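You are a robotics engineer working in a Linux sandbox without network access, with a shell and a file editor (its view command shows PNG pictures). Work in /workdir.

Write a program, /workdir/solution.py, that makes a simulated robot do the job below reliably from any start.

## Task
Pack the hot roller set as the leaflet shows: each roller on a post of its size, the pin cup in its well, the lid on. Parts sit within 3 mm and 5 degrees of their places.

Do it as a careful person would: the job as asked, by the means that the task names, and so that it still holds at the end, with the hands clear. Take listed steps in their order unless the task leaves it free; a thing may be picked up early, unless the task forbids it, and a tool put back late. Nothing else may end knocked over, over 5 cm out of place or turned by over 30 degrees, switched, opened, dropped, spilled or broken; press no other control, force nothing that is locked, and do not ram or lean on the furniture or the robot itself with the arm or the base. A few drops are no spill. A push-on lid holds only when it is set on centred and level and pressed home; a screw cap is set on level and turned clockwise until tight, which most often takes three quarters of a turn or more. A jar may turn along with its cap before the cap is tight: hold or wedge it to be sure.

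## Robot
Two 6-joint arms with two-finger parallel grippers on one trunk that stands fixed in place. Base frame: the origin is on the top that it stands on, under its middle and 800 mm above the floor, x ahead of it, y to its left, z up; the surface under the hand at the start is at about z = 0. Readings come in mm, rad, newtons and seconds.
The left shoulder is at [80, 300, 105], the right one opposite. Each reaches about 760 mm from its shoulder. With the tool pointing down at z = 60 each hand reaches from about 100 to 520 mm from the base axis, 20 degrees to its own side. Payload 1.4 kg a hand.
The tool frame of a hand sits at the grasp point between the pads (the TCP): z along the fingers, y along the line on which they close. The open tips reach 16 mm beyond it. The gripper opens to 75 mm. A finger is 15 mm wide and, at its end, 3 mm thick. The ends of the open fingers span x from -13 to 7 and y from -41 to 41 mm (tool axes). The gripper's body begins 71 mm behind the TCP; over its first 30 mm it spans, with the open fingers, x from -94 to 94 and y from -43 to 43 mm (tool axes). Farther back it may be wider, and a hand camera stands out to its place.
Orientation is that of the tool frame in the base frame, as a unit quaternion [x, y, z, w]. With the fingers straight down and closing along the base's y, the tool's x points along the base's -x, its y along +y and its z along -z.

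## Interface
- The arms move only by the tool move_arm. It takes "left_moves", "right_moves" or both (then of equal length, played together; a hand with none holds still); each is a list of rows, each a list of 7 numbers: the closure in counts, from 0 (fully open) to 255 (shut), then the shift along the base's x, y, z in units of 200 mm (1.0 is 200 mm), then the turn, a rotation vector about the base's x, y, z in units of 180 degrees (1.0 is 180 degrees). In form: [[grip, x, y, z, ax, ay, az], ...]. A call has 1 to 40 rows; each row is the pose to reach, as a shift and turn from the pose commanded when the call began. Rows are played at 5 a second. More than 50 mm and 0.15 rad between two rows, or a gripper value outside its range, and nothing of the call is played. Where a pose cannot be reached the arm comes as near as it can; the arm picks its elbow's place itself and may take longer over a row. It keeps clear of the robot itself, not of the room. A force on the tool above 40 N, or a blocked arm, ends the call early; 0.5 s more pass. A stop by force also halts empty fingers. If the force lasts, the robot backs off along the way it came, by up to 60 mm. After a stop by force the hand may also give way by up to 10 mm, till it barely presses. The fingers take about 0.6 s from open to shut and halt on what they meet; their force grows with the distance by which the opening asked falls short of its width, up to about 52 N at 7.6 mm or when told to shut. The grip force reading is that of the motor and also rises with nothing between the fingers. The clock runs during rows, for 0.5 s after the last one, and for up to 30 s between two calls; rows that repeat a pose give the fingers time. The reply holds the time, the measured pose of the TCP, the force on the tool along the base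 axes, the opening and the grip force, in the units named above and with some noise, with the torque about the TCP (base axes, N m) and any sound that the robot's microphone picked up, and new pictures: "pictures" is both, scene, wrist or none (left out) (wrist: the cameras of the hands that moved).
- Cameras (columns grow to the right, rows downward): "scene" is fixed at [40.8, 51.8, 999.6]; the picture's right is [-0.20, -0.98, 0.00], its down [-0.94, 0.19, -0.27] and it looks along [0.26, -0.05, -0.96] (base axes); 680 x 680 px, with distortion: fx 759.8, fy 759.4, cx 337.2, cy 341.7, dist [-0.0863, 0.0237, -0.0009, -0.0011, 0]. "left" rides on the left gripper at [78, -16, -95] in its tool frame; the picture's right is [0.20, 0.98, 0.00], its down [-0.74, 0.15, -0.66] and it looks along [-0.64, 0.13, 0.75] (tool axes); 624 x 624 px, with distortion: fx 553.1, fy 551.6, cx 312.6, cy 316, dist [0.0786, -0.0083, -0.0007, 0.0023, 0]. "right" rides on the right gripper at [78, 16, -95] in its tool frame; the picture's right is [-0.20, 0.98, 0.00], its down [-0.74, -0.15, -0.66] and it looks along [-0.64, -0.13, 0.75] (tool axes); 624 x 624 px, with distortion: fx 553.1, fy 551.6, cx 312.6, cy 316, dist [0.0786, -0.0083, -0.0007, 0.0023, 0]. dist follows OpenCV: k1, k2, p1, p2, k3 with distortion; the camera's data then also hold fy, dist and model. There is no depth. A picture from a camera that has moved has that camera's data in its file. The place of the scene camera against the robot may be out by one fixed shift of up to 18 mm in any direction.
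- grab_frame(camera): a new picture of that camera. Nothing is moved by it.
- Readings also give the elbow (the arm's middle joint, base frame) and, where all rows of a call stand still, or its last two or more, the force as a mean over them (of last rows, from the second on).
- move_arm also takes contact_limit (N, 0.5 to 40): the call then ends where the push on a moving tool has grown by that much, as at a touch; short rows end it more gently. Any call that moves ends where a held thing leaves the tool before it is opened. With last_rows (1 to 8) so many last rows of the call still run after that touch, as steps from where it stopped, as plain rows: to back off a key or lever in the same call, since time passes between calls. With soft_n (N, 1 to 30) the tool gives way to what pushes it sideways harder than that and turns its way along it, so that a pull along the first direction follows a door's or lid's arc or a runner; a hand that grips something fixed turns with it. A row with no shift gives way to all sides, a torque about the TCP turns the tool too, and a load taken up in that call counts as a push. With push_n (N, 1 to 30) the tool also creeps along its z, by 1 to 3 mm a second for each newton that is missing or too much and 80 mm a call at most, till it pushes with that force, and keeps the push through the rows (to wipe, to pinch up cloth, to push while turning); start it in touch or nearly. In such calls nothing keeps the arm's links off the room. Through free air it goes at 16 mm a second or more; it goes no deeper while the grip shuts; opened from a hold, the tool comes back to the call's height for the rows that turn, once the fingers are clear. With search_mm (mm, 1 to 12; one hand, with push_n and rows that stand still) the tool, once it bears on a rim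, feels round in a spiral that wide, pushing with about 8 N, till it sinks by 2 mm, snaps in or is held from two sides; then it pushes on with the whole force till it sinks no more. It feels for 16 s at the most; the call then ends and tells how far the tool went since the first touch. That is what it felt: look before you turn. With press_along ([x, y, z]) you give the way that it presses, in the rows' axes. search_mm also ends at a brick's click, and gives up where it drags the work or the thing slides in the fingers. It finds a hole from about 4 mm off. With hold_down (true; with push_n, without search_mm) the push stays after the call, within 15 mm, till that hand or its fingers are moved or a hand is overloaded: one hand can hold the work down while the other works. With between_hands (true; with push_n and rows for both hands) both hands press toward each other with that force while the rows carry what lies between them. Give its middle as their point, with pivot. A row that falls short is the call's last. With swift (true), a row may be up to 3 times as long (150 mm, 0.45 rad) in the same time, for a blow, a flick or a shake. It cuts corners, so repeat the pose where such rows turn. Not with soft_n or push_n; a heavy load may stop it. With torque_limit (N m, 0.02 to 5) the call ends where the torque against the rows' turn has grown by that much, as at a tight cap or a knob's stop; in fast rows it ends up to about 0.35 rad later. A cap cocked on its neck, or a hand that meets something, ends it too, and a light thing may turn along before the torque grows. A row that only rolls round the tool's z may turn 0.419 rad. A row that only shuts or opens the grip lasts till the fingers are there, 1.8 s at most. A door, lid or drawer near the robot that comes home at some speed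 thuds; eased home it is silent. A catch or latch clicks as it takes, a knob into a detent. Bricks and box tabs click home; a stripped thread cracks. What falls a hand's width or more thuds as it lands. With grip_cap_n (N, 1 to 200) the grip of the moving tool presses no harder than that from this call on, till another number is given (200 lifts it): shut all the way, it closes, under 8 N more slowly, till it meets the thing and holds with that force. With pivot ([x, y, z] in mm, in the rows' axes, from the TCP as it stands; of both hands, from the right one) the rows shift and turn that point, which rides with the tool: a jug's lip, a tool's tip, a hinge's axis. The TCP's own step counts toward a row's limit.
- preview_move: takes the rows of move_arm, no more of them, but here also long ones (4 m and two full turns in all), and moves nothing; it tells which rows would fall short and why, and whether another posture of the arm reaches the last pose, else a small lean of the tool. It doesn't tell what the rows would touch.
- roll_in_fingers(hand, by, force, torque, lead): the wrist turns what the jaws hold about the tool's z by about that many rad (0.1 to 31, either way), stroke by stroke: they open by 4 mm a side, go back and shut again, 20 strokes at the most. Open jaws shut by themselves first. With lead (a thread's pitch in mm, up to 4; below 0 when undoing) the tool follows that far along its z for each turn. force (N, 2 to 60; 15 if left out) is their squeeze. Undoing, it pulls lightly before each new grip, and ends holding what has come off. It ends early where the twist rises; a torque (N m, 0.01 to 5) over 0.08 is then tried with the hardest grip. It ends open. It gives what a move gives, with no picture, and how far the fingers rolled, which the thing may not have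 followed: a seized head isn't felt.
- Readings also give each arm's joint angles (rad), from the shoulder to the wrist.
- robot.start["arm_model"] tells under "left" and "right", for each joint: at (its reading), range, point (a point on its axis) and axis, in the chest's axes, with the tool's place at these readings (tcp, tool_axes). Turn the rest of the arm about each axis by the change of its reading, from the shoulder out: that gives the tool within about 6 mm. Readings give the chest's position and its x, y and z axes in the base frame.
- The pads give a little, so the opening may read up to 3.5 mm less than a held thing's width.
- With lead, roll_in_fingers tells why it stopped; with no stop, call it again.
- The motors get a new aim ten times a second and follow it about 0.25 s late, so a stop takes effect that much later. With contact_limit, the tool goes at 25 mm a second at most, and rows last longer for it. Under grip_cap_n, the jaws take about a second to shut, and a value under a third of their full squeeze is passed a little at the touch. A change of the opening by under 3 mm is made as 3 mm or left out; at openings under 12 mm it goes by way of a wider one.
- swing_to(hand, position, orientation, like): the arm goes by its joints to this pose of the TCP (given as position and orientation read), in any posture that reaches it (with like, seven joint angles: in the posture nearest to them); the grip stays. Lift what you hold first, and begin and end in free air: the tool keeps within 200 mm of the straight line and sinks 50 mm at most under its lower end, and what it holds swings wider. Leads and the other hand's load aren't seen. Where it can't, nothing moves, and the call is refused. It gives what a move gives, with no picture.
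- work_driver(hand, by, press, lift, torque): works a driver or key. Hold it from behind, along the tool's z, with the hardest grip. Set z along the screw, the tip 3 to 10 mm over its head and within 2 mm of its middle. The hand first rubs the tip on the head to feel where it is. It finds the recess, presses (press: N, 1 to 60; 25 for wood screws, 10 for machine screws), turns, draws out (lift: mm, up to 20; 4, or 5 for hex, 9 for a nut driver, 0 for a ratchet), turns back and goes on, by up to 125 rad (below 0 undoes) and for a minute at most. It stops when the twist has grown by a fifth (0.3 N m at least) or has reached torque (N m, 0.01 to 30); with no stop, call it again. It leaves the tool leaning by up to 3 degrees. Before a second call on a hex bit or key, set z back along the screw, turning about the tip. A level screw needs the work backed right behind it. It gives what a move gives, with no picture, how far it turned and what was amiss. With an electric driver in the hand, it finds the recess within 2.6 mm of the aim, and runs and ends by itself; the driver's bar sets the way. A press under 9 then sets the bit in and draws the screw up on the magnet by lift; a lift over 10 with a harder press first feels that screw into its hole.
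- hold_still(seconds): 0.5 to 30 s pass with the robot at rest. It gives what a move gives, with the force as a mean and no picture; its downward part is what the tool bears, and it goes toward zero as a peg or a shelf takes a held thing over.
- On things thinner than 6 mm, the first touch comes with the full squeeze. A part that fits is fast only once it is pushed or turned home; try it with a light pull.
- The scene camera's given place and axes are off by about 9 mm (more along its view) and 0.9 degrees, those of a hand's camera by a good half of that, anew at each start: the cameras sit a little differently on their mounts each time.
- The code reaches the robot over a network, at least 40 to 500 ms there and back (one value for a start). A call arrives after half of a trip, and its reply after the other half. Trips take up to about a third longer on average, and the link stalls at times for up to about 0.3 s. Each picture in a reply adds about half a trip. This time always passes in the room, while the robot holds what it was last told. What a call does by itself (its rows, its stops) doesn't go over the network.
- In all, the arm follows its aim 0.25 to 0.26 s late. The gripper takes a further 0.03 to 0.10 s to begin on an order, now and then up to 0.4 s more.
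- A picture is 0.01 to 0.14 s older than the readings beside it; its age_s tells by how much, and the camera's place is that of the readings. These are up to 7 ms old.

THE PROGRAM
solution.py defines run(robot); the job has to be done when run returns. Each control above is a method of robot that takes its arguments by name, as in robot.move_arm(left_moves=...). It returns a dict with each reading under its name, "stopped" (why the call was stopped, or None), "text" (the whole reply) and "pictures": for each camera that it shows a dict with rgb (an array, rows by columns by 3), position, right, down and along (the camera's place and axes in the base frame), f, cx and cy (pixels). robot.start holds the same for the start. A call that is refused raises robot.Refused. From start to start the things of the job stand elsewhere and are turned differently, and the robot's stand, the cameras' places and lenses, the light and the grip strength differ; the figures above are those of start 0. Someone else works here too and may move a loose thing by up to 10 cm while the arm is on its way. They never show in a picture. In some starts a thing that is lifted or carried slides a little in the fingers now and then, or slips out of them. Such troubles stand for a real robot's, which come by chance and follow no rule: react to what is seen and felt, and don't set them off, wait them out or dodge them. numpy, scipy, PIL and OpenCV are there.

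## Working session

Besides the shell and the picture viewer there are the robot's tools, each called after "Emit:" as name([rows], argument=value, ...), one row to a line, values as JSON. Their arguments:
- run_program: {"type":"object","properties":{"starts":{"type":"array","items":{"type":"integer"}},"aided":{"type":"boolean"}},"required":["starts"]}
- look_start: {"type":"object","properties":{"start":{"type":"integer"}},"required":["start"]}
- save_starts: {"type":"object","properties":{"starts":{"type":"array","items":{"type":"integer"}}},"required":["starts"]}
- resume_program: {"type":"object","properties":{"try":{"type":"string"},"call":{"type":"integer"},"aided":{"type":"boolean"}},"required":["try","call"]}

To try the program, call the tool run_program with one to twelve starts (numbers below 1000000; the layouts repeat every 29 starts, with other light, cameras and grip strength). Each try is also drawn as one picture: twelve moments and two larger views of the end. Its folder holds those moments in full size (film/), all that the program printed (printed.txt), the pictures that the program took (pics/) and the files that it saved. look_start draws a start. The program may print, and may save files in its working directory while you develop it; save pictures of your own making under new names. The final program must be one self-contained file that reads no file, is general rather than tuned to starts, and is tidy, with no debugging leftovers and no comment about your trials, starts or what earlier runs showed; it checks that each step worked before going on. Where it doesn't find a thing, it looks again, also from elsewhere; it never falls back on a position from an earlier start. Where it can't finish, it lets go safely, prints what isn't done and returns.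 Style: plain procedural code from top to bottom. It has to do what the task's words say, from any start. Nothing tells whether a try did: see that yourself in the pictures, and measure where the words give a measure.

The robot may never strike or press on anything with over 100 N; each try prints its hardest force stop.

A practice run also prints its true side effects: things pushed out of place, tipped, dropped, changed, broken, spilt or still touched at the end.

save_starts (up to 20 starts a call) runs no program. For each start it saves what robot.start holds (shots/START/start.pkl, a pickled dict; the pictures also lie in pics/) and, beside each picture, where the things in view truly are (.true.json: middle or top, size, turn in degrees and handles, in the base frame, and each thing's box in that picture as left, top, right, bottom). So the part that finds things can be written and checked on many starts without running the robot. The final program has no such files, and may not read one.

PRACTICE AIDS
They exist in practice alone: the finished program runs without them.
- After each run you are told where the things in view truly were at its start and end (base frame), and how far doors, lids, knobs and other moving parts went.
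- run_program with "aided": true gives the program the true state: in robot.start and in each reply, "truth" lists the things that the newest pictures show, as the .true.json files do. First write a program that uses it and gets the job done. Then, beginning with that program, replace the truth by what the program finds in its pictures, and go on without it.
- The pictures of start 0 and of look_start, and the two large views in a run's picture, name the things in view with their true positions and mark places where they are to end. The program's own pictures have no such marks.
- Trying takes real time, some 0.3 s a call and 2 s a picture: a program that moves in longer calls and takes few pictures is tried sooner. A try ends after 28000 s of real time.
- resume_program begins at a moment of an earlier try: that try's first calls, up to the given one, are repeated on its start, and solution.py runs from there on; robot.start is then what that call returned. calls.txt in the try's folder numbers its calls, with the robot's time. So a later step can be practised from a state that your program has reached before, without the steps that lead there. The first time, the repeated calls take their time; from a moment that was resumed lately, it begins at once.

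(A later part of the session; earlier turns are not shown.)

```bash
cd /workdir/dev; cat p3.py
```

```text
# ---------------------------------------------------------------------------- planning

ENTRY = {"cup": WELL_TOP - PLATE_TOP, "lid": PLATE_TOP - LID_SEAT, **dict.fromkeys(SIZES, POST_TOP - PLATE_TOP)}
SQUEEZE = {"cup": 18, "lid": 45, **dict.fromkeys(SIZES, 28)}
HOVER = {"cup": 36, "lid": 45, **dict.fromkeys(SIZES, 66)}
LEVERS = {"cup": (20, 20, 30), "lid": (45, 45, 110), **dict.fromkeys(SIZES, (22, 22, 5))}
APPROACH, LID_PRESS = 40, 35
SIDE_STEPS = ((0, 0), (0, 0), (2, 0), (-2, 0), (1, 3), (-1, -3), (3.5, -1.5), (-3.5, 1.5))


def symmetries(kind):
    return about("z", np.arange(0, 360, 10 if kind in SIZES else 180) * DEG)


def holds(kind):
    """The ways to hold a thing: tool poses in its frame, from all pitches, and how much less safe each way is."""
    pitch = np.arange(-35, 36, 5) * DEG
    if kind == "lid":
        return [(tool_pose((0, 0, 100.5), 0, pitch), 0)]
    if kind == "cup":
        return [(tool_pose((along, 0, 33), turn * DEG, pitch), drawback)
                for along, turn, drawback in ((0, 0, 0), (16, 0, 1), (-16, 0, 1), (0, 90, 2.5))]
    pitch = np.arange(-175, 181, 5) * DEG
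    height = 31 + 19 * np.clip(np.cos(pitch) / 0.8, -1, 1)
    short = (20 - FLANGE_RADIUS[kind]) * ramp(np.abs(np.sin(pitch)), 0.6, 0.75)
    by_ends = pose(UP * ROLLER_HEIGHT / 2) @ about("x", np.array([90, -90]) * DEG) @ pose(-UP * short.max())
    return [(tool_pose(np.outer(height, UP), 0, pitch) @ pose(np.outer(-short, UP)), 0), (by_ends, 5)]


def strain(hand, tools, name, opening, rise, least_leeway=0.06):
    """How awkward it is to bring a hand down to each tool pose from `rise` above; inf where it cannot be done."""
    arm, cost = S.arms[hand], np.full(tools.shape[:-2], np.inf)
    fair = (tools[..., 2, 2] < -0.3) & (np.abs(tools[..., 2, 1]) < 0.25)
    q = joints_for(hand, tools[fair])
    margin = np.minimum(leeway(hand, q), leeway(hand, joints_for(hand, raised(tools[fair], rise))))
    free = margin > least_leeway
    fair[fair] = free
    q, margin, tools = q[free], margin[free], tools[fair]
    if len(tools):
        points = hand_points(min(opening, FULL_OPENING))
        tips = np.arange(len(points)) < len(points) - len(HAND_BODY)
        room = (gaps(carry(tools, points), obstacles(name)) - np.where(tips, 0, 4)).min(1)
        # The robot keeps clear of itself by its own readings, errors and all.
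        as_read = pose(arm.base) @ forward(arm, q - arm.offsets)[0]
        reserve = gaps(carry(as_read, points), robot_body(other(hand))).min(1)
        cost[fair] = ((np.arccos(-tools[:, 2, 2].clip(-1, 1)) / (25 * DEG)) ** 2 + (tools[:, 2, 1] / 0.08) ** 2
                      + ((q[:, 4] - UPRIGHT[4]) / (30 * DEG)) ** 2 + (q[:, 5] / (90 * DEG)) ** 2
                      + (np.maximum(0.22 - margin, 0) / 0.1) ** 2 + (np.maximum(20 - reserve, 0) / 6) ** 2
                      + np.where(room > 1, (np.maximum(8 - room, 0) / 3) ** 2, np.inf)
                      + sum(10 * (np.abs(tools - T) < (0.2, 0.2, 0.2, 12)).all((1, 2)) for T in arm.tried))
    return cost


def access(name, places, gap, rise):
    """The strain for each hand, place, hold and symmetry."""
    turned = np.array(places)[:, None, None] @ symmetries(kind_of(name))
    return np.concatenate([[strain(hand, turned @ tools[:, None], name, grip_width(name, tools[0]) + 2 * gap, rise)
                            + drawback + 10 * (hand in S.dazzled) for hand in HANDS]
                           for tools, drawback in holds(kind_of(name))], 2)


def free_places(name, lying=False):
    """Open places on the table at which a thing can be set down to take it anew."""
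    kind = kind_of(name)
    spots, stance = table_spots(20, -60), stances(kind)[lying][0]
    half = {"lid": np.hypot(*LID_HALF), "cup": 38}.get(kind, 38 if lying else 22)
    yaws = range(0, 360, 30) if lying else [0] if kind in SIZES else range(0, 180, 30)
    room = np.min([gaps(spots + (0, 0, z), obstacles(name, "mat")[1:]) for z in (12, 35)], 0) - half
    merit = np.minimum(room, 45) - np.abs(spots[:, 1]) / 10 - np.abs(spots[:, 0] - 160) / 20
    merit[(room < 12) | (np.abs(beyond_mat(spots)) < half)] = -np.inf
    places = []
    while len(places) < min(8 * len(yaws), 48) and merit.max() > -np.inf:
        best = spots[merit.argmax()]
        places += [pose(best, (0, 0, yaw * DEG)) @ stance for yaw in yaws]
        merit[np.linalg.norm(spots - best, axis=1) < 70] = -np.inf
    return places


def plan(name):
    """The hand, hold and finger gap with which to take a thing, and where to set it down if no seat can be reached."""
    kind = kind_of(name)
    finish = access(name, [where("case") @ seat for seat in free_seats(kind)], 3.5, HOVER[kind]).min((1, 3))
    finish += [[30 * (hand in S.dazzled)] for hand in HANDS]
    best = None
    for gap, penalty in ((9, 0), (4, 4)):
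        taking = access(name, [where(name)], gap, APPROACH)[:, 0] + penalty
        taking += [[[0.4 * bool(S.arms[hand].parked)]] for hand in HANDS]
        onward, places = finish[:, None], [None]
        if (taking.min(2) + finish).min() > 14:
            spare = free_places(name) + (free_places(name, True) if kind in SIZES and is_lying(name) else [])
            if spare:
                spots = access(name, spare, 9, APPROACH).min(3)
                later = (spots + finish[:, None]).min((0, 2))
                later = np.minimum(later, ((spots[:, :, None] + spots[:, None]).min((0, 3)) + later + 8).min(1))
                onward, places = np.concatenate([onward, spots + later[:, None] + 8], 1), [None, *spare]
        total = taking[:, None] + onward[..., None]
        hand, place, hold, turn = np.unravel_index(total.argmin(), total.shape)
        if total.min() < (best.cost if best else np.inf):
            best = SimpleNamespace(name=name, cost=total.min(), hand=HANDS[hand], gap=gap, stop_at=places[place],
                                   hold=symmetries(kind)[turn] @ np.vstack([tools for tools, _ in holds(kind)])[hold])
        if best and best.cost < 4:
            break
    return best


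# ---------------------------------------------------------------------------- taking and placing

def take(job):
    """Take a thing as planned and lift it.  Nothing is touched where things turn out to have been moved."""
    name, hand, kind, arm = job.name, job.hand, kind_of(job.name), S.arms[job.hand]
    width, planned = grip_width(name, job.hold), where(name) @ job.hold
    arm.opening = min(width + 2 * job.gap, FULL_OPENING)
    arm.tried.append(planned)
    travel(hand, raised(planned, APPROACH))
    view = look(camera_for(hand, name), skip=name)
    if not follow(view, name, (1.5, 1.5), (7, 6)):
        forget(name)
        raise Setback(f"the {name} is not where it was")
    if False in view.shows.values() and not view.dazzled:
        take_stock(view)
    goal = where(name) @ job.hold
    if is_packed(name) or np.linalg.norm((goal - planned)[:3, 3]) > 12:
        return
    if strain(hand, goal[None], name, arm.opening, APPROACH)[0] == np.inf or not is_allowed(hand, raised(goal, -3)):
        return
    settle(hand, raised(goal, APPROACH - 5), (arm.opening - width) / 7)
    glide(hand, goal)
    if (where(hand) - goal)[2, 3] > 6:
        raise Setback(f"the fingers do not get down beside the {name}")
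    settle(hand, goal, 1.5)
    grip(hand, 0, SQUEEZE[kind])
    if not -6 < arm.width - width < 4:
        raise Setback(f"the fingers do not close rightly on the {name}")
    arm.attempts = 0
    if S.frames[name].parent is None:
        S.origins[name] = where(name)
    in_hand = inverse(where(hand)) @ where(name)
    off_centre = (in_hand @ job.hold)[1, 3]
    set_frame(name, hand, pose((0, -off_centre, 0)) @ in_hand, 1.5, 1.5 * DEG)
    glide(hand, raised(where(hand), 25))


def choose(name, places, rise):
    """Of some places for a held thing, the easiest one's number and the turn to give the thing there."""
    frame, kind = S.frames[name], kind_of(name)
    tools = np.array(places)[:, None] @ symmetries(kind) @ inverse(frame.pose)
    cost = strain(frame.parent, tools, name, grip_width(name) + 7, rise, 0.025)
    place, turn = np.unravel_index(cost.argmin(), cost.shape)
    return (place, symmetries(kind)[turn]) if np.isfinite(cost.min()) else (None, None)


def tool_for(name, T, height=0.0):
    """The tool pose that brings a held thing to so much above the pose T."""
    return raised(T, height) @ inverse(S.frames[name].pose)


def height_over(name, T):
    return (inverse(T) @ where(name))[2, 3]


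def look_in_hand(name):
    """Learn how a held thing lies in the fingers.  Gives what the picture shows of the things at rest."""
    view = look(camera_for(S.frames[name].parent, name))
    return view.shows if follow(view, name, (1.2, 1.2), (4, 6), (9, 18)) else None


def look_over_case(name):
    """Learn how a held thing lies over the case."""
    hand, shows = S.frames[name].parent, look_in_hand(name)
    if shows is None:
        raise Setback(f"the {name} is not seen in the fingers")
    packed = [seen for key, seen in shows.items() if is_packed(key)]
    if not shows["case"] and packed.count(True) < 2 and False in (shows["case"], *packed):
        doubt_arm(hand, 0.15)
        withdraw(hand)
        look_down(where("case")[:3, 3], [other(hand)])
        raise Setback("the case is not where it was")


def withdraw(hand):
    path = climb(hand, joints_now(hand), np.zeros((1, 3)), where(hand)[2, 3] + APPROACH)
    play(hand, [q for a, b in zip([joints_now(hand), *path], path) for q in between(hand, a, b, 9)])


def let_go(name, parent):
    """Open the fingers a little, and leave the thing on its new parent."""
    hand, opening = S.frames[name].parent, grip_width(name) + 7
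    set_frame(name, parent, inverse(where(parent)) @ where(name), 1.0, 1 * DEG)
    grip(hand, opening)
    withdraw(hand)


def set_down(name, places):
    """Stand a held thing on the table: at one of some places, else where it was taken from."""
    hand = S.frames[name].parent
    for places in (places, [T for T in [S.origins.get(name)] if T is not None and not is_taken(name, T)]):
        place, turn = choose(name, places, 25) if places else (None, None)
        if place is not None:
            break
    else:
        raise Setback(f"there is no place to set the {name} down")
    T = places[place] @ turn
    travel(hand, tool_for(name, T, 25))
    look_in_hand(name)
    glide(hand, tool_for(name, T, 6))
    glide(hand, tool_for(name, T, -1.5), 3, pressing=True)
    let_go(name, None)
    lay(name, T, 3, 3 * DEG)


def dip(name, home, depth):
    """Lower a held thing towards its home, through the first millimetres by the shoulder alone."""
    hand, entry = S.frames[name].parent, ENTRY[kind_of(name)]
    q, height, shoulder = joints_now(hand), height_over(name, home), 0.01 * np.eye(6)[1]
    sink = height - (inverse(home) @ tools_at(hand, q + shoulder) @ S.frames[name].pose)[2, 3]
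    path = np.linspace(q, q + shoulder * (height - entry + 3) / sink, 4)[1:]
    deep = joints_for(hand, tool_for(name, home, entry - depth))
    play(hand, [*path, *between(hand, path[-1], deep, 3)], pressing=True)


def seat(name):
    """Bring a held thing home in the case.  Gives False where it cannot get there as it is held."""
    hand, kind = S.frames[name].parent, kind_of(name)
    free, entry, aside = free_seats(kind), ENTRY[kind], np.eye(4)
    place, turn = choose(name, [where("case") @ T for T in free], HOVER[kind])
    if place is None:
        return False

    def home():
        return where("case") @ aside @ free[place] @ turn

    if kind not in SIZES:
        q = joints_for(hand, tool_for(name, home(), HOVER[kind]))
        travel(hand, tools_at(hand, [q, *climb(hand, q, moving_points(hand), safe_height())][-1]))
        look_over_case(name)
    travel(hand, tool_for(name, home(), HOVER[kind]))
    look_over_case(name)
    for x, y in SIDE_STEPS:
        aside = pose((x, y, 0))
        glide(hand, tool_for(name, home(), entry + 5))
        look_over_case(name)
        settle(hand, tool_for(name, home(), entry + 3), 0.8, raised(home(), entry)[:3, 3], LEVERS[kind])
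        dip(name, home(), 10)
        if height_over(name, home()) < entry - 5:
            break
    else:
        raise Setback(f"the {name} does not go in")
    glide(hand, tool_for(name, home(), -2), 6, pressing=True)
    if kind == "lid":
        play(hand, straight(hand, tool_for(name, home(), -LID_PRESS), 4), pressing=True)
        glide(hand, tool_for(name, home(), -1))
    let_go(name, "case")
    camera = (go_over(where(name)[:3, 3]) or "scene") if hand in S.dazzled else hand
    if not follow(look(camera, skip=name), name, (1, 1), (4, 3), (8, 8)):
        forget(name)
    elif is_packed(name):
        S.arms[hand].tried.clear()
        set_frame(name, "case", free[place] @ turn, (0.8, 0.8, 0.3), 0.7 * DEG)
    return True


# ---------------------------------------------------------------------------- the job

def get_bearings():
    """Find the case, learn the arms' errors from it, and find all that is missing."""
    if "case" not in S.frames and not any(sweep(lambda: "case" in S.frames, [hand]) for hand in HANDS):
        raise Setback("the case is not to be found")
    for hand in sorted(HANDS, key=lambda hand: bool(S.arms[hand].parked)):
        if not S.arms[hand].calibrated and hand not in S.dazzled:
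            calibrate(hand)
    if not sweep(lambda: not missing()):
        for hand in HANDS:
            park(hand)
        take_stock(look("scene"))
    if missing():
        raise Setback(f"the {missing()[0]} is not to be found")


def due():
    """The kind of thing that the leaflet calls for next, or None."""
    return next((kind_of(name) for name in THINGS[2:] if not is_packed(name)), None)


def neighbours(name):
    """The things that stand close round a thing and have not been moved yet, the nearest first."""
    planes = placed(OBSTACLES[kind_of(name)], where(name))
    apart = {thing: gaps(carry(where(thing), BULK[kind_of(thing)]), planes).min() for thing in THINGS[2:]
             if thing not in (name, *S.origins) and not is_packed(thing) and not is_lying(thing)}
    return sorted((thing for thing in apart if apart[thing] < 100), key=apart.get)


def advance(kind):
    """Do the next thing that is needed to pack one of a kind."""
    for hand, arm in S.arms.items():
        name = held_by(hand)
        if name:
            arm.attempts += 1
            park(other(hand))
            if kind_of(name) != kind or arm.attempts > 3 or not seat(name):
                set_down(name, free_places(name))
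            return
    if missing() or not all(arm.calibrated or hand in S.dazzled for hand, arm in S.arms.items()):
        get_bearings()
        return
    if kind == "lid":
        look_down(where("case")[:3, 3])
        if missing() or due() != kind:
            return
    names = [name for name in THINGS if kind_of(name) == kind and not is_packed(name)]
    for name in names:
        if kind in SIZES and is_lying(name) and name not in S.ends_known:
            tell_ends(name)
    job = max(filter(None, map(plan, names)), key=lambda job: job.cost, default=None)
    # Where there is no room for a hand, a neighbour is taken instead: not being due, it will be set down elsewhere.
    job = job or next(filter(None, map(plan, neighbours(names[0]))), None)
    if job is None:
        look_down(where(names[0])[:3, 3])
        raise Setback(f"neither hand can get at what is due: {kind}")
    if not S.arms[job.hand].calibrated:
        calibrate(job.hand)
        return
    park(other(job.hand))
    take(job)
    if held_by(job.hand) and job.stop_at is not None:
        set_down(job.name, [job.stop_at])


def recover():
    """After a setback: give up what has left the fingers, and get the hands clear."""
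    for hand, arm in S.arms.items():
        arm.sag = np.zeros(6)
        if has_lost(hand):
            forget(held_by(hand))
        if arm.opening == 0 and not held_by(hand):
            grip(hand, arm.width + 8)
        if carry(where(hand), moving_points(hand))[:, 2].min() < safe_height():
            withdraw(hand)


def give_up():
    """Put down what is held and take the arms away."""
    for hand in HANDS:
        try:
            recover()
            if held_by(hand):
                set_down(held_by(hand), free_places(held_by(hand)))
            park(hand)
        except (Setback, S.robot.Refused) as trouble:
            print("While clearing up:", trouble)
    print("Not done:", ", ".join(name for name in THINGS[2:] if not is_packed(name)) or "the last check")


def run(robot):
    begin(robot)
    troubled, troubles = False, []
    for _ in range(120):
        try:
            if troubled:
                recover()
                troubled = False
            elif due() is None:
                for hand in HANDS:
                    park(hand)
                print("The set is packed.")
                return
            else:
                advance(due())
        except (Setback, robot.Refused) as trouble:
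            print("Setback:", trouble)
            troubled = True
            troubles.append((str(trouble), sum(map(is_packed, THINGS))))
            if len(troubles) > 30 or troubles.count(troubles[-1]) > 5:
                break
    give_up()
```

```bash
cd /workdir/dev; cat p2.py | sed -n 1,340p
```

```text
# ---------------------------------------------------------------------------- finding and following things

LEAST_SUPPORT = {"mat": 0.5, **dict.fromkeys(HANDS, 0.68)}
GOOD_PART = 95
CASE_ALLOWANCES = ((0.2, 0.05), (4, 1.5))


def is_true(view, name, match):
    """Whether a fit is good enough.  Colours count only for rollers and the cup, loose on the table or in glare."""
    if match is None or match.weakest < 0.38:
        return False
    if view.dazzled and name in THINGS:
        return match.support > 0.45 and (match.colour or 0) > 0.55
    by_colour = name in (*ROLLERS, "cup") and not S.frames[name].parent and match.colour is not None
    return match.support > LEAST_SUPPORT.get(name, 0.55) and not (by_colour and match.colour < 0.25)


def is_sure(name, match):
    """Whether a fit is good enough for a thing that was not expected.  Good edges make up for the lid's faint tint."""
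    if match is None or match.count <= 50 or match.weakest < 0.38:
        return False
    support, colour = (0.66, 1.05 - match.support) if name == "lid" else (0.6, 0.5)
    return match.support > support and (match.colour or 0) > colour


def allow(name, shift, turn):
    """Allow that a thing has moved: between the pads, over the table, leaning across the mat's edge, or any way."""
    frame, T = S.frames[name], where(name)
    if frame.parent in HANDS:
        loosen(name, shift * np.array([1, 0.4, 1]), turn * np.array([0.4, 1, 0.4]), inverse(frame.pose))
    elif frame.parent is None:
        on_edge = name not in ("case", "mat", "lid") and abs(beyond_mat(T[None, :3, 3])[0]) < 40
        height, lean = min(shift, 3) * (0.8 if on_edge else 0.12), min(turn, 6 * DEG) * (1 if on_edge else 0.05)
        middle = carry(T, np.array([[0, 0, ROLLER_HEIGHT / 2 * is_lying(name)]]))[0]
        loosen(name, (shift, shift, height), (lean, lean, turn), inverse(T) @ pose(middle))
    else:
        loosen(name, shift, turn)


def lay(name, T, shift, turn):
    set_frame(name, None, T, 0, 0)
    allow(name, shift, turn)


def follow(view, name, *allowances):
    """Correct the filter by one thing, allowing it ever more (shift, turn); a wider fit has to be clearly better.

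    Gives True where it was seen, False where it is not in its place, None where too little of that is in sight.
    """
    before, chosen, best, verdict, to_beat = S.cov, S.cov, None, None, 0
    for shift, turn in allowances or [(0, 0)]:
        S.cov = before.copy()
        allow(name, shift, turn * DEG)
        match = fit(view, name)
        verdict = False if match and match.count > GOOD_PART else verdict
        if is_true(view, name, match) and match.support > to_beat:
            chosen, best, to_beat = S.cov, match, match.support + 0.1
        if name == "case":
            # A sliver of the case fits in many places: only a good part that does not fit can show a shift.
            if best or verdict is None:
                break
            to_beat = match.support + 0.1
    S.cov = chosen
    if best is None:
        return verdict
    correct(view.camera, name, best)
    return True


def see_fingers(view, hand):
    """Learn how a hand's camera sits on its mount, from the fingers in its picture."""
    arm = S.arms[hand]
    arm.fingers_seen = arm.fingers_seen or bool(follow(view, hand))


def camera_for(hand, name):
    """The camera that can watch a hand's work on a thing."""
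    return "scene" if hand in S.dazzled and name == "lid" else hand


def picture(camera):
    return new_view(camera, S.robot.grab_frame(camera=camera)["pictures"][camera])


def at_rest():
    return [name for name in THINGS if name in S.frames and S.frames[name].parent not in HANDS]


def look(camera, skip=None):
    """Take a picture and set its camera by the things at rest, slivers last.  Notes what it shows of each."""
    view = picture(camera)
    if camera in HANDS and not held_by(camera):
        see_fingers(view, camera)

    def lacking(name):
        seen = relation(view.camera, name)[0]
        return max(GOOD_PART - len(edges_in_sight(view, name, seen, blockers(view, name))[0]), 0)

    names = ["case"] if view.dazzled else sorted(at_rest(), key=lacking)
    view.shows = {name: follow(view, name, *CASE_ALLOWANCES * (name == "case")) for name in names if name != skip}
    return view


def beyond_mat(points):
    """How far points lie outside the mat's edge; below zero on the mat."""
    if "mat" not in S.frames:
        return np.full(len(points), -100.0)
    return (np.abs(carry(inverse(where("mat")), points)[:, :2]) - MAT_HALF).max(1)


def table_spots(step, border=0):
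    """A grid of points on the table and the mat."""
    x, y = np.meshgrid(*(np.arange(low - border, high + border + 1, step) for low, high in (TABLE_X, TABLE_Y)))
    spots = np.c_[x.ravel(), y.ravel(), 0 * x.ravel()].astype(float)
    spots[:, 2] = MAT_HEIGHT * (beyond_mat(spots) < 0)
    return spots


def stances(kind):
    """The ways a thing can rest, each with a step round the vertical and a colour found at some height."""
    if kind in SIZES:
        radius, colour = FLANGE_RADIUS[kind], ROLLER_COLOUR[kind]
        lying = pose((-ROLLER_HEIGHT / 2, 0, radius), (0, 90 * DEG, 0))
        return [(np.eye(4), [0], colour, ROLLER_HEIGHT), (lying, range(0, 360, 15), colour, radius)]
    if kind == "cup":
        return [(np.eye(4), range(0, 180, 10), PURPLE, CUP_HEIGHT - 5)]
    if kind == "lid":
        return [(np.eye(4), range(0, 180, 4), TINTED, LID_HEIGHT)]
    return [(np.eye(4), range(0, 180, 8), WHITE, PLATE_TOP)]


def guesses(view, kind):
    """Poses on the table or the case at which the picture has a thing's colours, and the lid's rim too, the best first."""
    step = {"case": 9, "lid": 6}.get(kind, 3)
    spots, eye = table_spots(step, 40), where(view.camera)
    if "case" in S.frames and kind != "lid":
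        spots[(np.abs(carry(inverse(where("case")), spots)[:, :2]) < PLATE_HALF).all(1), 2] += PLATE_TOP
    from_room = inverse(eye)
    blur = 0.4 * step * view.focal[0] * max(-eye[2, 2], 0.3) / eye[2, 3]
    maps, directions = (cv2.GaussianBlur(image, (0, 0), blur) for image in (view.colours, view.directions))
    found = []
    for stance, yaws, colour, height in stances(kind):
        chosen = spots[sample(maps, project(view, carry(from_room, spots + (0, 0, height))), colour) > 0.25]
        if not len(chosen):
            continue
        poses = np.array([pose(chosen, (0, 0, yaw * DEG)) @ stance for yaw in yaws])
        scores = np.array([colour_match(view, from_room @ batch, skin(kind), maps) for batch in poses])
        if kind == "lid":
            edges = np.vstack(rim(0, LID_HEIGHT, LID_HALF, 20) + rim(0, HANDLE_TOP, HANDLE_HALF, 15))
            scores += 5 * np.array([edge_match(view, from_room @ batch, edges, directions) for batch in poses])
        best, scores = scores.argmax(0), scores.max(0)
        for _ in range(6):
            n = scores.argmax()
            if scores[n] < 0.4:
                break
            found.append((scores[n], poses[best[n], n]))
            scores[np.linalg.norm(chosen - chosen[n], axis=1) < 5 * step] = 0
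    return [T for _, T in sorted(found, key=lambda item: -item[0])]


def is_taken(name, T):
    """Whether a thing at T would stand in another one."""
    here = (kind_of(name), T)
    others = [(kind_of(other), where(other)) for other in THINGS
              if other in S.frames and other not in (name, "mat") and S.frames[other].parent != name]
    return any(gaps(carry(A, BULK[a]), placed(OBSTACLES[b], B)).min() < -3.5
               for there in others for (a, A), (b, B) in ((here, there), (there, here)))


def find(view, names):
    """Search a picture for things whose place is not known, and take the best fits that do not clash."""
    trials = []
    for kind in dict.fromkeys(kind_of(name) for name in names):
        name = next(name for name in names if kind_of(name) == kind)
        doubt = (8, 6 * DEG) if kind == "case" else (3, 7 * DEG)
        for T in guesses(view, kind):
            for turned in (T, T @ about("z", np.pi))[:1 + (kind == "case")]:
                lay(name, turned, *doubt)
                match = fit(view, name)
                if is_sure(name, match):
                    trials.append((match.support + 0.5 * match.colour, kind, turned, match))
                del S.frames[name]
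    for _, kind, T, match in sorted(trials, key=lambda trial: -trial[0]):
        name = next((name for name in names if kind_of(name) == kind and name not in S.frames), None)
        if name and not is_taken(name, where(view.camera) @ match.pose):
            lay(name, T, 60, 30 * DEG)
            S.ends_known.discard(name)
            correct(view.camera, name, match)


def forget(name):
    """Give up a thing's place.  The search for it will begin there."""
    S.focus = where(name)[:3, 3] * (1, 1, 0)
    del S.frames[name]


def missing():
    return [name for name in THINGS if name not in S.frames and name != "mat"]


def seats(kind):
    """The places in the case for a kind of thing, in the case's frame."""
    if kind in SIZES:
        return [pose((POST_X[kind], y, PLATE_TOP)) for y in POST_Y]
    return [pose((0, WELL_Y, PLATE_TOP)) if kind == "cup" else pose((0, 0, LID_SEAT), (0, 0, 90 * DEG))]


def sits_in(name, seat):
    if name not in S.frames or S.frames[name].parent != "case":
        return False
    miss = inverse(seat) @ S.frames[name].pose
    height, lean = (2.2, 1.3 * DEG) if name == "lid" else (3, 5 * DEG)
    return np.hypot(*miss[:2, 3]) < 4 and miss[2, 3] < height and miss[2, 2] > np.cos(lean)


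def is_packed(name):
    return name in THINGS[2:] and any(sits_in(name, seat) for seat in seats(kind_of(name)))


def free_seats(kind):
    return [seat for seat in seats(kind) if not any(sits_in(name, seat) for name in THINGS if kind_of(name) == kind)]


def find_seated(view, name):
    for seat in free_seats(kind_of(name)):
        set_frame(name, "case", seat, 1, 1 * DEG)
        match = fit(view, name)
        if is_sure(name, match):
            correct(view.camera, name, match)
            return
        del S.frames[name]


def find_case(view):
    """Check the case against a picture, and search that for it where it is not in its place."""
    known = S.frames.get("case")
    if known is None or follow(view, "case", *CASE_ALLOWANCES) is False:
        S.frames.pop("case", None)
        find(view, ["case"])
        if known and "case" not in S.frames:
            lay("case", known.pose, 3, 1 * DEG)
    if "case" in S.frames and "mat" not in S.frames:
        lay("mat", where("case"), 3, 0.5 * DEG)
        if not follow(view, "mat", (5, 1), (20, 3), (50, 6)):
            del S.frames["mat"]


def take_stock(view, strict=False):
    """Check the things at rest against a picture, and search it for those that are not in their places.

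    A thing that is found nowhere else keeps its place, unless it is loose and the check is strict.
    """
    find_case(view)
    if "case" not in S.frames:
        return
    astray, covered = {}, "lid" in S.frames and S.frames["lid"].parent == "case"
    for name in at_rest()[1:]:
        packed = is_packed(name)
        if name == "mat" or (packed and covered):
            follow(view, name)
        elif follow(view, name, *([] if packed else [(1, 1), (5, 5)])) is False:
            if packed or not strict:
                astray[name] = S.frames[name]
            forget(name)
    find(view, missing())
    for name in missing():
        if name in astray:
            set_frame(name, astray[name].parent, astray[name].pose, 1.5, 1 * DEG)
        elif kind_of(name) in map(kind_of, S.origins):
            find_seated(view, name)


# ---------------------------------------------------------------------------- room to move

def bulk(kind):
    """Points on a thing's outside."""
    if kind in SIZES:
        return np.vstack([ring(0, 0, z, FLANGE_RADIUS[kind], 8) for z in (0, 20, 41, 62)]
                         + [ring(0, 0, z, 0, 1) for z in (0, 31, 62)])[:, :3]
    half, top = {"cup": (CUP_HALF, CUP_HEIGHT), "lid": (LID_HALF, LID_HEIGHT), "case": ((85, 125), 36)}[kind]
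    edges = box_edges((0, 0, top / 2), (*half, top / 2), top / 4)
    return np.vstack(edges)[:, :3]


def hand_points(width):
    """Points on the outside of a hand, in the tool frame."""
    corners = finger_corners(width)
    corners[:, 0, :, 2] = 15
    fingers = [corners[:, n] + share * (corners[:, n + 1] - corners[:, n])
               for n, count in ((0, 3), (1, 4)) for share in np.arange(count + n) / count]
    fingers = np.reshape(fingers, (-1, 4, 3))
    fingers = np.concatenate([fingers, (fingers[:, :2] + fingers[:, 2:]) / 2], 1).reshape(-1, 3)
    return np.vstack([fingers, HAND_BODY])


def gaps(points, planes):
    """How far each point is at least from all the solids; below zero inside one."""
    flat = np.c_[points.reshape(-1, 3), np.ones(points.size // 3)].T.astype(np.float32)
    nearest = np.min([(solid.astype(np.float32) @ flat).max(0) for solid in planes], 0)
    return nearest.reshape(points.shape[:-1])


def robot_body(*hands):
    """The solids of the camera's pole and of some arms' feet."""
    feet = [placed([column(62, 0, 230), block((36, 104), 0, 16)], pose(S.arms[hand].base)) for hand in hands]
    return np.concatenate([[column(52, 0, 30, *POLE[0, :2])], rod(*POLE, 60), *feet])


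def obstacles(*without):
    """The solids in the room: the table, the robot's body, the leaflet behind the mat, the things at rest."""
    parts = [[block((2000, 2000), -100, 0)], robot_body(*HANDS)]
    if "mat" in S.frames:
        behind = where("mat") if where("mat")[0, 0] > 0 else where("mat") @ about("z", np.pi)
        parts.append(placed([block((100, 260), -40, 290)], behind @ pose((162, 0, 0), (0, 0.3, 0)) @ pose((100, 0, 0))))
    parts += [placed(OBSTACLES[kind_of(name)], where(name)) for name in at_rest() if name not in without]
    return np.concatenate(parts)


def held_by(hand):
    return next((name for name in THINGS if name in S.frames and S.frames[name].parent == hand), None)


def grip_width(name, hold=None):
    """A thing's width between the pads, for a tool pose in its frame or else as it is held."""
    kind, hold = kind_of(name), inverse(S.frames[name].pose) if hold is None else hold
    if kind == "cup":
        return 2 * CUP_HALF[int(abs(hold[1, 1]) > 0.7)]
    if kind == "lid":
        return 2 * HANDLE_HALF[1]
    return ROLLER_HEIGHT if abs(hold[2, 1]) > 0.7 else 2 * FLANGE_RADIUS[kind]


def has_lost(hand):
    return held_by(hand) and S.arms[hand].width < grip_width(held_by(hand)) - 7


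def moving_points(hand):
    """Points on a hand and on what it holds, in the tool frame."""
```

```bash
cd /workdir/dev; cat p2.py | sed -n 340,680p
```

```text
    """Points on a hand and on what it holds, in the tool frame."""
    points, name = hand_points(max(S.arms[hand].width, S.arms[hand].opening)), held_by(hand)
    return np.vstack([points, carry(S.frames[name].pose, BULK[kind_of(name)])]) if name else points


POLE = np.array([(-25.0, 0, 30), (-150, 0, 470)])
BULK = {kind: bulk(kind) for kind in (*SIZES, "cup", "lid", "case")}
OBSTACLES = {**SOLIDS, **{size: [column(FLANGE_RADIUS[size], 0, ROLLER_HEIGHT)] for size in SIZES}}
OBSTACLES["case"] = [block((85, 125), 0, 36), *SOLIDS["case"][1:3],
                     *(column(POST_RADIUS[size], 40, POST_TOP, x, y) for size, x in POST_X.items() for y in POST_Y)]
OBSTACLES["mat"] = [block(MAT_HALF, -MAT_HEIGHT, 0)]
HAND_SPHERES = np.array([(93, 0, -113, 54), (-20, 0, -83, 113), (0, 45, 0, 52), (0, -45, 0, 52)], float)
HAND_BODY = np.vstack([*box_edges((-44, 0, -82), (45, 60, 15), 25), *box_edges((78, 0, -95), (18, 34, 18), 25),
                       ring(-44, 0, -150, 45, 8), ring(-85, 0, -170, 40, 8)])[:, :3]


# ---------------------------------------------------------------------------- moving

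def joints_now(hand):
    return true_joints(S.arms[hand], S.arms[hand].q)


def joints_for(hand, T):
    return backward(S.arms[hand], inverse(where(hand + " base")) @ T @ inverse(S.frames[hand].pose))


def tools_at(hand, path):
    return where(hand + " base") @ forward(S.arms[hand], np.array(path))[0] @ S.frames[hand].pose


def from_link(points, a, b):
    """Distances of points from the stretch between a and b."""
    along = np.clip(((points - a) * (b - a)).sum(-1) / ((b - a) ** 2).sum(-1), 0, 1)
    return np.linalg.norm(points - a - along[..., None] * (b - a), axis=-1)


def leeway(hand, q):
    """How far an arm is from its joints' stops, from full stretch, from itself and from the pole; -1 out of reach."""
    arm = S.arms[hand]
    low = np.maximum(arm.limits[:, 0] + np.maximum(arm.offsets, 0), [-9, -9, 0.5, -9, -9, -9])
    high = arm.limits[:, 1] + np.minimum(arm.offsets, 0)
    tool, _, points = forward(arm, np.nan_to_num(q - arm.offsets))
    centres, shoulder, elbow = carry(tool, HAND_SPHERES[:, :3]), points[1, ..., None, :], points[2, ..., None, :]
    room = np.minimum(from_link(centres, shoulder, elbow), from_link(centres, shoulder, shoulder * (1, 1, 0)))
    inward = -np.sign(arm.base[1] * arm.axes[0, 2]) * q[..., :1]
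    margins = np.concatenate([q - low, high - q, (room - HAND_SPHERES[:, 3]) / 130, 106 * DEG - inward], -1)
    return np.nan_to_num(margins.min(-1), nan=-1)


def tool_pose(position, heading, pitch):
    """The tool with its fingers down, their tips swung forward by pitch, facing along heading."""
    return pose(position) @ about("z", heading) @ about("y", np.pi - pitch)


def heading_to(hand, point):
    return np.arctan2(*(np.asarray(point)[:2] - S.arms[hand].base[:2])[::-1])


def raised(T, height):
    return pose((0, 0, height)) @ T


def rows(hand, aims):
    """The rows that aim an arm at these joint readings, as a call's argument."""
    arm = S.arms[hand]
    first, tools = forward(arm, arm.aim)[0], forward(arm, np.array(aims))[0]
    table = np.c_[np.full(len(aims), 255 * (1 - arm.opening / FULL_OPENING)), (tools[:, :3, 3] - first[:3, 3]) / 200,
                  Rotation.from_matrix(tools[:, :3, :3] @ first[:3, :3].T).as_rotvec() / np.pi]
    return {hand + "_moves": table.tolist()}


def is_allowed(hand, goal):
    """Ask the robot whether its own body lets the tool go straight to a pose."""
    arm, path = S.arms[hand], straight(hand, goal, 10)
    aims = path + arm.q - joints_now(hand) + arm.sag
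    return np.isfinite(path).all() and "fall short" not in S.robot.preview_move(**rows(hand, aims))["text"]


def play(hand, path, pressing=False, **options):
    """Run through joint angles, one a row.

    A joint that is to move is aimed past its goal by its dead band.  All others, and at the end
    all joints unless pressing, are aimed at the middle of the band, where friction holds them still.
    """
    arm = S.arms[hand]
    last, way, aims = joints_now(hand), np.zeros(6), []
    shift = arm.q - last + arm.sag
    for q in path:
        moving = np.abs(q - last) > 0.03 * DEG
        way, last = np.where(moving, np.sign(q - last), way), np.where(moving, q, last)
        lash = np.where(way != 0, way * BACKLASH - arm.lash, 0)
        aims.append(last + shift + lash + way * DEAD_BAND)
    centred = aims[-1] - way * DEAD_BAND
    aims += [aims[-1], aims[-1] if pressing else centred]
    before, reply = arm.q, S.robot.move_arm(**rows(hand, aims), **options)
    take_readings(reply)
    arm.aim, arm.parked = aims[-1], None
    if reply["stopped"]:
        arm.aim = arm.q
        raise Setback(reply["stopped"])
    if "out of reach" in reply["text"]:
        arm.aim = arm.q + np.clip(aims[-1] - arm.q, -DEAD_BAND, DEAD_BAND)
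        raise Setback("out of reach")
    if not pressing:
        if np.linalg.norm((where(hand) - tools_at(hand, last))[:3, 3]) > 16:
            raise Setback(f"something is in the way of the {hand} hand")
        driven = (way != 0) & (np.abs(arm.q - before) > 0.15 * DEG)
        arm.sag = np.clip(arm.sag + 0.25 * driven * (centred - arm.sag - arm.q), -1.5 * DEG, 1.5 * DEG)
    if has_lost(hand):
        raise Setback(f"the {held_by(hand)} has left the fingers")


def between(hand, a, b, step):
    """Joint angles from a, left out, to b, so that the tool goes about `step` a row at most."""
    A, B = (forward(S.arms[hand], q)[0] for q in (a, b))
    way = max(np.linalg.norm(B[:3, 3] - A[:3, 3]), np.abs(b - a)[0] * np.hypot(*A[:2, 3]),
              np.abs(b - a)[0] * np.hypot(*B[:2, 3]), 330 * np.linalg.norm(to_twist(inverse(A) @ B)[3:]))
    return list(np.linspace(a, b, int(way / step) + 2)[1:])


def straight(hand, goal, step):
    """Joint angles along the straight line to a tool pose."""
    start = where(hand)
    twist = to_twist(inverse(start) @ goal)
    count = int(max(np.linalg.norm(twist[:3]), 200 * np.linalg.norm(twist[3:])) / step) + 1
    return joints_for(hand, start @ from_twist(np.linspace(0 * twist, twist, count + 1)[1:]))


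def glide(hand, goal, step=8, **options):
    path = straight(hand, goal, step)
    if leeway(hand, path).min() < 0:
        raise Setback("out of reach")
    play(hand, path, **options)


def settle(hand, goal, tolerance, point=None, levers=(30, 30, 30)):
    """Close in on a tool pose in free air, each time by those few joints that promise the least error.

    The error is taken at a point of the room, most of all across; turns count by their levers.
    """
    point = goal[:3, 3] if point is None else point
    weights = np.r_[1, 1, 0.3, levers]
    for _ in range(8):
        q = joints_now(hand)
        tools = tools_at(hand, q + np.vstack([np.zeros(6), 1e-3 * np.eye(6)]))
        errors = weights * np.array([to_twist(pose(-point) @ T @ inverse(goal) @ pose(point)) for T in tools])
        error, slopes = errors[0], (errors[1:] - errors[0]).T / 1e-3
        if np.linalg.norm(error) < tolerance:
            return
        options = []
        for chosen in (np.arange(1, 64)[:, None] >> np.arange(6)) & 1:
            step = -np.linalg.lstsq(slopes * chosen, error, rcond=1e-6)[0]
            left = np.linalg.norm(error + slopes @ step)
            options.append((left > 0.7 * tolerance, left ** 2 + np.sum((slopes * chosen * SCATTER) ** 2), step))
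        play(hand, between(hand, q, q + min(options, key=lambda option: option[:2])[2], 8))


def climb(hand, q, points, height):
    """Joint angles that take the points up to a height: straight up, then by the shoulder alone."""
    path = []
    T = tools_at(hand, [q])[0]
    while (lacking := height - carry(T, points)[:, 2].min()) > 1 and len(path) < 16:
        up = joints_for(hand, raised(T, min(lacking, 18)))
        q = up if leeway(hand, up) > 0.06 else q - (0, min(lacking, 18) / 450, 0, 0, 0, 0)
        T = tools_at(hand, [q])[0]
        path.append(q)
    return path


def safe_height():
    """A height above everything on the table."""
    tops = [where(name)[2, 3] + (HANDLE_TOP if name == "lid" else ROLLER_HEIGHT) for name in at_rest()]
    return max([MAT_HEIGHT + HANDLE_TOP, *tops]) + 16


def route(hand, goal):
    """Joint angles to a tool pose: directly where that is free, else up, over all things and down."""
    start, end = joints_now(hand), joints_for(hand, goal)
    points, solids_about, height = moving_points(hand), obstacles(), safe_height()

    def room(path):
        return gaps(carry(tools_at(hand, path), points), solids_about).min()

    direct = between(hand, start, end, 8)
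    if room(direct) > min(20, max(room([start, end]) - 1, 3)) and leeway(hand, np.array(direct)).min() > 0:
        return between(hand, start, end, 25)
    up, down = ([q, *climb(hand, q, points, height)] for q in (start, end))
    crossings = []
    for corner in (None, np.r_[up[-1][0], down[-1][1:]], np.r_[down[-1][0], up[-1][1:]]):
        stops = [up[-1], down[-1]] if corner is None else [up[-1], corner, down[-1]]
        way = [q for a, b in zip(stops, stops[1:]) for q in between(hand, a, b, 28)]
        crossings.append([[q, *climb(hand, q, points, height - 3)][-1] for q in way])
    return [*up[1:], *max(crossings, key=lambda way: min(room(way), 12)), *down[-2::-1]]


def travel(hand, goal):
    if leeway(hand, joints_for(hand, goal)) < 0:
        raise Setback("out of reach")
    path, rest = [joints_now(hand)], route(hand, goal)
    for q in rest:
        path += between(hand, path[-1], q, 33)
    for first in range(1, len(path), 30):
        play(hand, path[first:first + 30])


def grip(hand, opening, force=None):
    S.arms[hand].opening = min(opening, FULL_OPENING)
    options = {"grip_cap_n": force} if force else {}
    play(hand, [joints_now(hand)] * (5 if force else 1), **options)


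def park(hand, degrees=70):
    """Swing an arm away to its own side, with the upper arm upright."""
    arm = S.arms[hand]
    if arm.parked != degrees:
        heading = np.sign(arm.base[1]) * degrees * DEG
        travel(hand, tool_pose(arm.base + (310 * np.cos(heading), 310 * np.sin(heading), 180), heading, 15 * DEG))
        arm.parked = degrees


def other(hand):
    return HANDS[hand == "left"]


def viewpoint(hand, target, turn=0.0):
    """A tool pose from which the hand's camera sees a point, or None."""
    heading = heading_to(hand, target) + turn
    points, solids_about = moving_points(hand), obstacles()
    for pitch in np.array([10, 0, 20, -10, 30, -20, 40]) * DEG:
        for height in (190, 160):
            eye = carry(tool_pose((0, 0, height), heading, pitch), S.frames[hand + " camera"].pose[None, :3, 3])[0]
            back = (eye[2] - target[2]) * np.tan(pitch + 26 * DEG) * np.array([np.cos(heading), np.sin(heading)])
            T = tool_pose((*(target[:2] - back - eye[:2]), height), heading, pitch)
            if leeway(hand, joints_for(hand, T)) > 0.14 and gaps(carry(T, points), solids_about).min() > 25:
                return T
    return None


def overview(hand, target, side):
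    """A tool pose from which the hand's camera looks down on a point from about a side, and how awkward that is."""
    around, slant, spin, nearer = S.rng.uniform(0, (2 * np.pi, 1, 2 * np.pi, 100), (20000, 4)).T
    eyes = (pose(target) @ about("z", around) @ about("y", np.pi - slant) @ about("z", spin)
            @ pose(np.outer(nearer - 390, UP)) @ about("x", -12 * DEG))
    tools = eyes @ inverse(S.frames[hand + " camera"].pose)
    q = joints_for(hand, tools)
    cost = ((unit(eyes[:, :3, 3] - target) - unit(side)) ** 2).sum(1) / 0.3 ** 2 + (nearer / 35) ** 2
    cost += ((q[:, 4] - UPRIGHT[4]) / 0.6) ** 2 + (q[:, 5] / 1.6) ** 2
    fair = np.flatnonzero(leeway(hand, q) > 0.14)
    points, solids_about = moving_points(hand), obstacles()
    for n in fair[np.argsort(cost[fair])]:
        moved = carry(tools[n], points)
        if moved[:, 2].min() > safe_height() and moved[:, 0].max() < TABLE_X[1] and gaps(moved, solids_about).min() > 30:
            return cost[n] + 2 * bool(S.arms[hand].parked), hand, tools[n]
    return np.inf, hand, None


def go_over(target, hands=HANDS, side=UP):
    """Bring the camera that gets there best over a point.  Gives its hand, or None."""
    options = [overview(hand, target, side) for hand in hands if hand not in S.dazzled]
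    _, hand, T = min(options, key=lambda option: option[0], default=(None,) * 3)
    if T is None:
        return None
    park(other(hand))
    travel(hand, T)
    if not held_by(hand) and S.arms[hand].opening < FULL_OPENING:
        grip(hand, FULL_OPENING)
    return hand


def look_down(target, hands=HANDS):
    """Take stock of what lies round a point.  Gives the picture, or None."""
    hand = go_over(target, hands)
    if hand is None:
        return None
    view = picture(hand)
    if not held_by(hand):
        see_fingers(view, hand)
    take_stock(view, strict=S.arms[hand].calibrated)
    return view


def sweep(done, hands=HANDS):
    """Look down on the table part by part, outward from the focus, until done() or all of it has been seen."""
    spots = table_spots(30) + (0, 0, 30)
    near = np.linalg.norm(spots[:, None] - spots, axis=2) < 110
    unseen = gaps(spots, obstacles(*THINGS)) > 0
    while unseen.any() and not done():
        worth = unseen * np.exp(-np.linalg.norm((spots - S.focus) * (1, 0.6, 0), axis=1) / 130)
        best = np.argmax((near @ worth) * unseen)
        view = look_down(spots[best], hands)
        unseen[np.linalg.norm(spots - spots[best], axis=1) < 65] = False
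        if view:
            points = carry(inverse(where(view.camera)), spots)
            inside = (np.abs(project(view, points) - view.size / 2) < 0.42 * view.size).all(1)
            arms = np.concatenate([arm_solids(hand) for hand in HANDS]) @ where(view.camera)
            unseen[inside & ~hidden(points, arms, 4)] = False
    return done()


def calibrate(hand):
    """Learn an arm's errors by looking at the case, in glare at the rollers, from three postures that differ much."""
    arm, marks = S.arms[hand], np.array([where(name)[:3, 3] for name in (ROLLERS if hand in S.dazzled else ["case"])])
    middle = min(marks, key=lambda mark: np.linalg.norm(marks - mark, axis=1).sum())
    park(other(hand))
    views = [viewpoint(hand, middle + (0, y, PLATE_TOP), turn * DEG) for y in (0, 80, -80) for turn in (0, 35, -35)]
    views, visited, seen = [T for T in views if T is not None], [], 0
    while views and seen < 3:
        apart = [min((np.linalg.norm(joints_for(hand, T) - q) for q in visited), default=0) for T in views]
        travel(hand, views.pop(int(np.argmax(apart))))
        visited.append(joints_now(hand))
        shown = look(hand).shows["case"]
        if shown is False:
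            doubt_arm(hand, 0.7)
        seen = 0 if shown is False else seen + bool(shown)
    if seen < 2 or not arm.fingers_seen:
        raise Setback(f"the {hand} hand's camera does not find the case and the fingers")
    arm.calibrated = True


def is_lying(name):
    return abs(where(name)[2, 2]) < 0.5


def tell_ends(name):
    """Look at both ends of a fallen roller.  The closed one is that which shows more of the roller's colour."""
    kind, upended = kind_of(name), pose((0, 0, ROLLER_HEIGHT), (np.pi, 0, 0))
    disc, shown = patch([ring(0, 0, ROLLER_HEIGHT, DISC_RADIUS[kind] / 2, 12)], UP, ROLLER_COLOUR[kind]), []
    for end in (np.eye(4), upended):
        T = where(name) @ end
        hand = go_over(T[:3, 3] + ROLLER_HEIGHT * T[:3, 2], side=T[:3, 2] + UP)
        view = hand and look(hand, skip=name)
        if view and follow(view, name, (1.5, 1.5), (7, 6)):
            seen = relation(view.camera, name)[0] @ end
            if unit(seen[:3, 3] + ROLLER_HEIGHT * seen[:3, 2]) @ seen[:3, 2] < -0.25:
                shown.append(colour_match(view, seen[None], disc, view.colours)[0])
                continue
        shown.append(0.4)
    if shown[1] > shown[0]:
        lay(name, where(name) @ upended, 2, 2 * DEG)
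    S.ends_known.add(name)
```

```bash
cd /workdir/dev; cat w9.py; cat ed.py; for i in 1 2 3; do cp p$i.py old/p${i}_c11.py; done; cat drop.py; cat /tmp/both.py | head -60
```

```text
from sv import *
G=g['SimpleNamespace'](**g); S=G.S; DEG=G.DEG
np.set_printoptions(precision=1,suppress=True,linewidth=200)
load('045_start132',129); n='large roller 1'
def show(j): 
    if not j: return None
    T=G.where(n)@j.hold; arm=S.arms[j.hand]; q=G.joints_for(j.hand,T); pts=G.hand_points(60)
    rd=lambda T:G.gaps(G.carry(G.pose(arm.base)@G.forward(arm,G.joints_for(j.hand,T)-arm.offsets)[0],pts),G.robot_body(G.other(j.hand))).min()
    return round(j.cost,1),j.hand,j.gap,T[:3,2].round(2),T[:3,0].round(2),np.degrees(q),rd(T),rd(G.raised(T,40))
for k in range(4):
    j=G.plan(n); print(show(j)); S.arms[j.hand].tried.append(G.where(n)@j.hold)
for a in S.arms.values(): a.tried=[]
print(G.neighbours(n))
for t in G.neighbours(n): S.frames.pop(t)
for k in range(4):
    j=G.plan(n); print(show(j)); S.arms[j.hand].tried.append(G.where(n)@j.hold)
def sub(f,a,b,n=1):
    f='/workdir/dev/'+f; s=open(f).read(); assert s.count(a)>=1,(f,a); assert n==0 or s.count(a)==n,(f,a,s.count(a)); open(f,'w').write(s.replace(a,b))

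# ---- practice only: let things fall
_DROP = dict(p=0.35, done=set(), lo=0.0, hi=1.0, kinds=None)
_travel = travel
def travel(hand, goal):
    name = held_by(hand); d = _DROP
    d.setdefault('rng', np.random.default_rng(int(abs(S.robot.start['left_position'][2]) * 10)))
    if not name or name in d['done'] or np.linalg.norm((inverse(where('case')) @ goal)[:2, 3]) > 150: return _travel(hand, goal)
    d['done'].add(name)
    if d['rng'].random() > d['p'] or (d['kinds'] and kind_of(name) not in d['kinds']): return _travel(hand, goal)
    path, rest = [joints_now(hand)], route(hand, goal)
    for q in rest: path += between(hand, path[-1], q, 33)
    k = int(d['rng'].uniform(d['lo'], d['hi']) * len(path))
    for first in range(1, k + 1, 30): play(hand, path[first:min(first + 30, k + 1)])
    _t('DROP', name, where(name)[:3, 3], (inverse(where('case')) @ where(name))[:3, 3]); print('DROP', name, (inverse(where('case')) @ where(name))[:3, 3].round())
    grip(hand, grip_width(name) + 8); S.robot.hold_still(seconds=0.6); grip(hand, 0, 20)
    raise Setback('dropped')

# ---- practice only: force the hold by the ends on a lying roller
_access = access
def access(name, places, gap, rise):
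    cost = _access(name, places, gap, rise)
    if kind_of(name) in SIZES and len(places) == 1 and is_lying(name) and name not in S.origins and np.allclose(places[0], where(name)):
        cost[:, :, :-2] += 60
    return cost

# ---- practice only: let things fall
_DROP = dict(p=0.3, done=set(), lo=0.35, hi=0.85, kinds=SIZES)
_travel = travel
def travel(hand, goal):
    name = held_by(hand); d = _DROP
    d.setdefault('rng', np.random.default_rng(int(abs(S.robot.start['left_position'][2]) * 10)))
    if not name or name in d['done'] or np.linalg.norm((inverse(where('case')) @ goal)[:2, 3]) > 150: return _travel(hand, goal)
    d['done'].add(name)
    if d['rng'].random() > d['p'] or (d['kinds'] and kind_of(name) not in d['kinds']): return _travel(hand, goal)
    path, rest = [joints_now(hand)], route(hand, goal)
    for q in rest: path += between(hand, path[-1], q, 33)
    k = int(d['rng'].uniform(d['lo'], d['hi']) * len(path))
    for first in range(1, k + 1, 30): play(hand, path[first:min(first + 30, k + 1)])
    _t('DROP', name, where(name)[:3, 3], (inverse(where('case')) @ where(name))[:3, 3]); print('DROP', name, (inverse(where('case')) @ where(name))[:3, 3].round())
    grip(hand, grip_width(name) + 8); S.robot.hold_still(seconds=0.6); grip(hand, 0, 20)
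    raise Setback('dropped')
```

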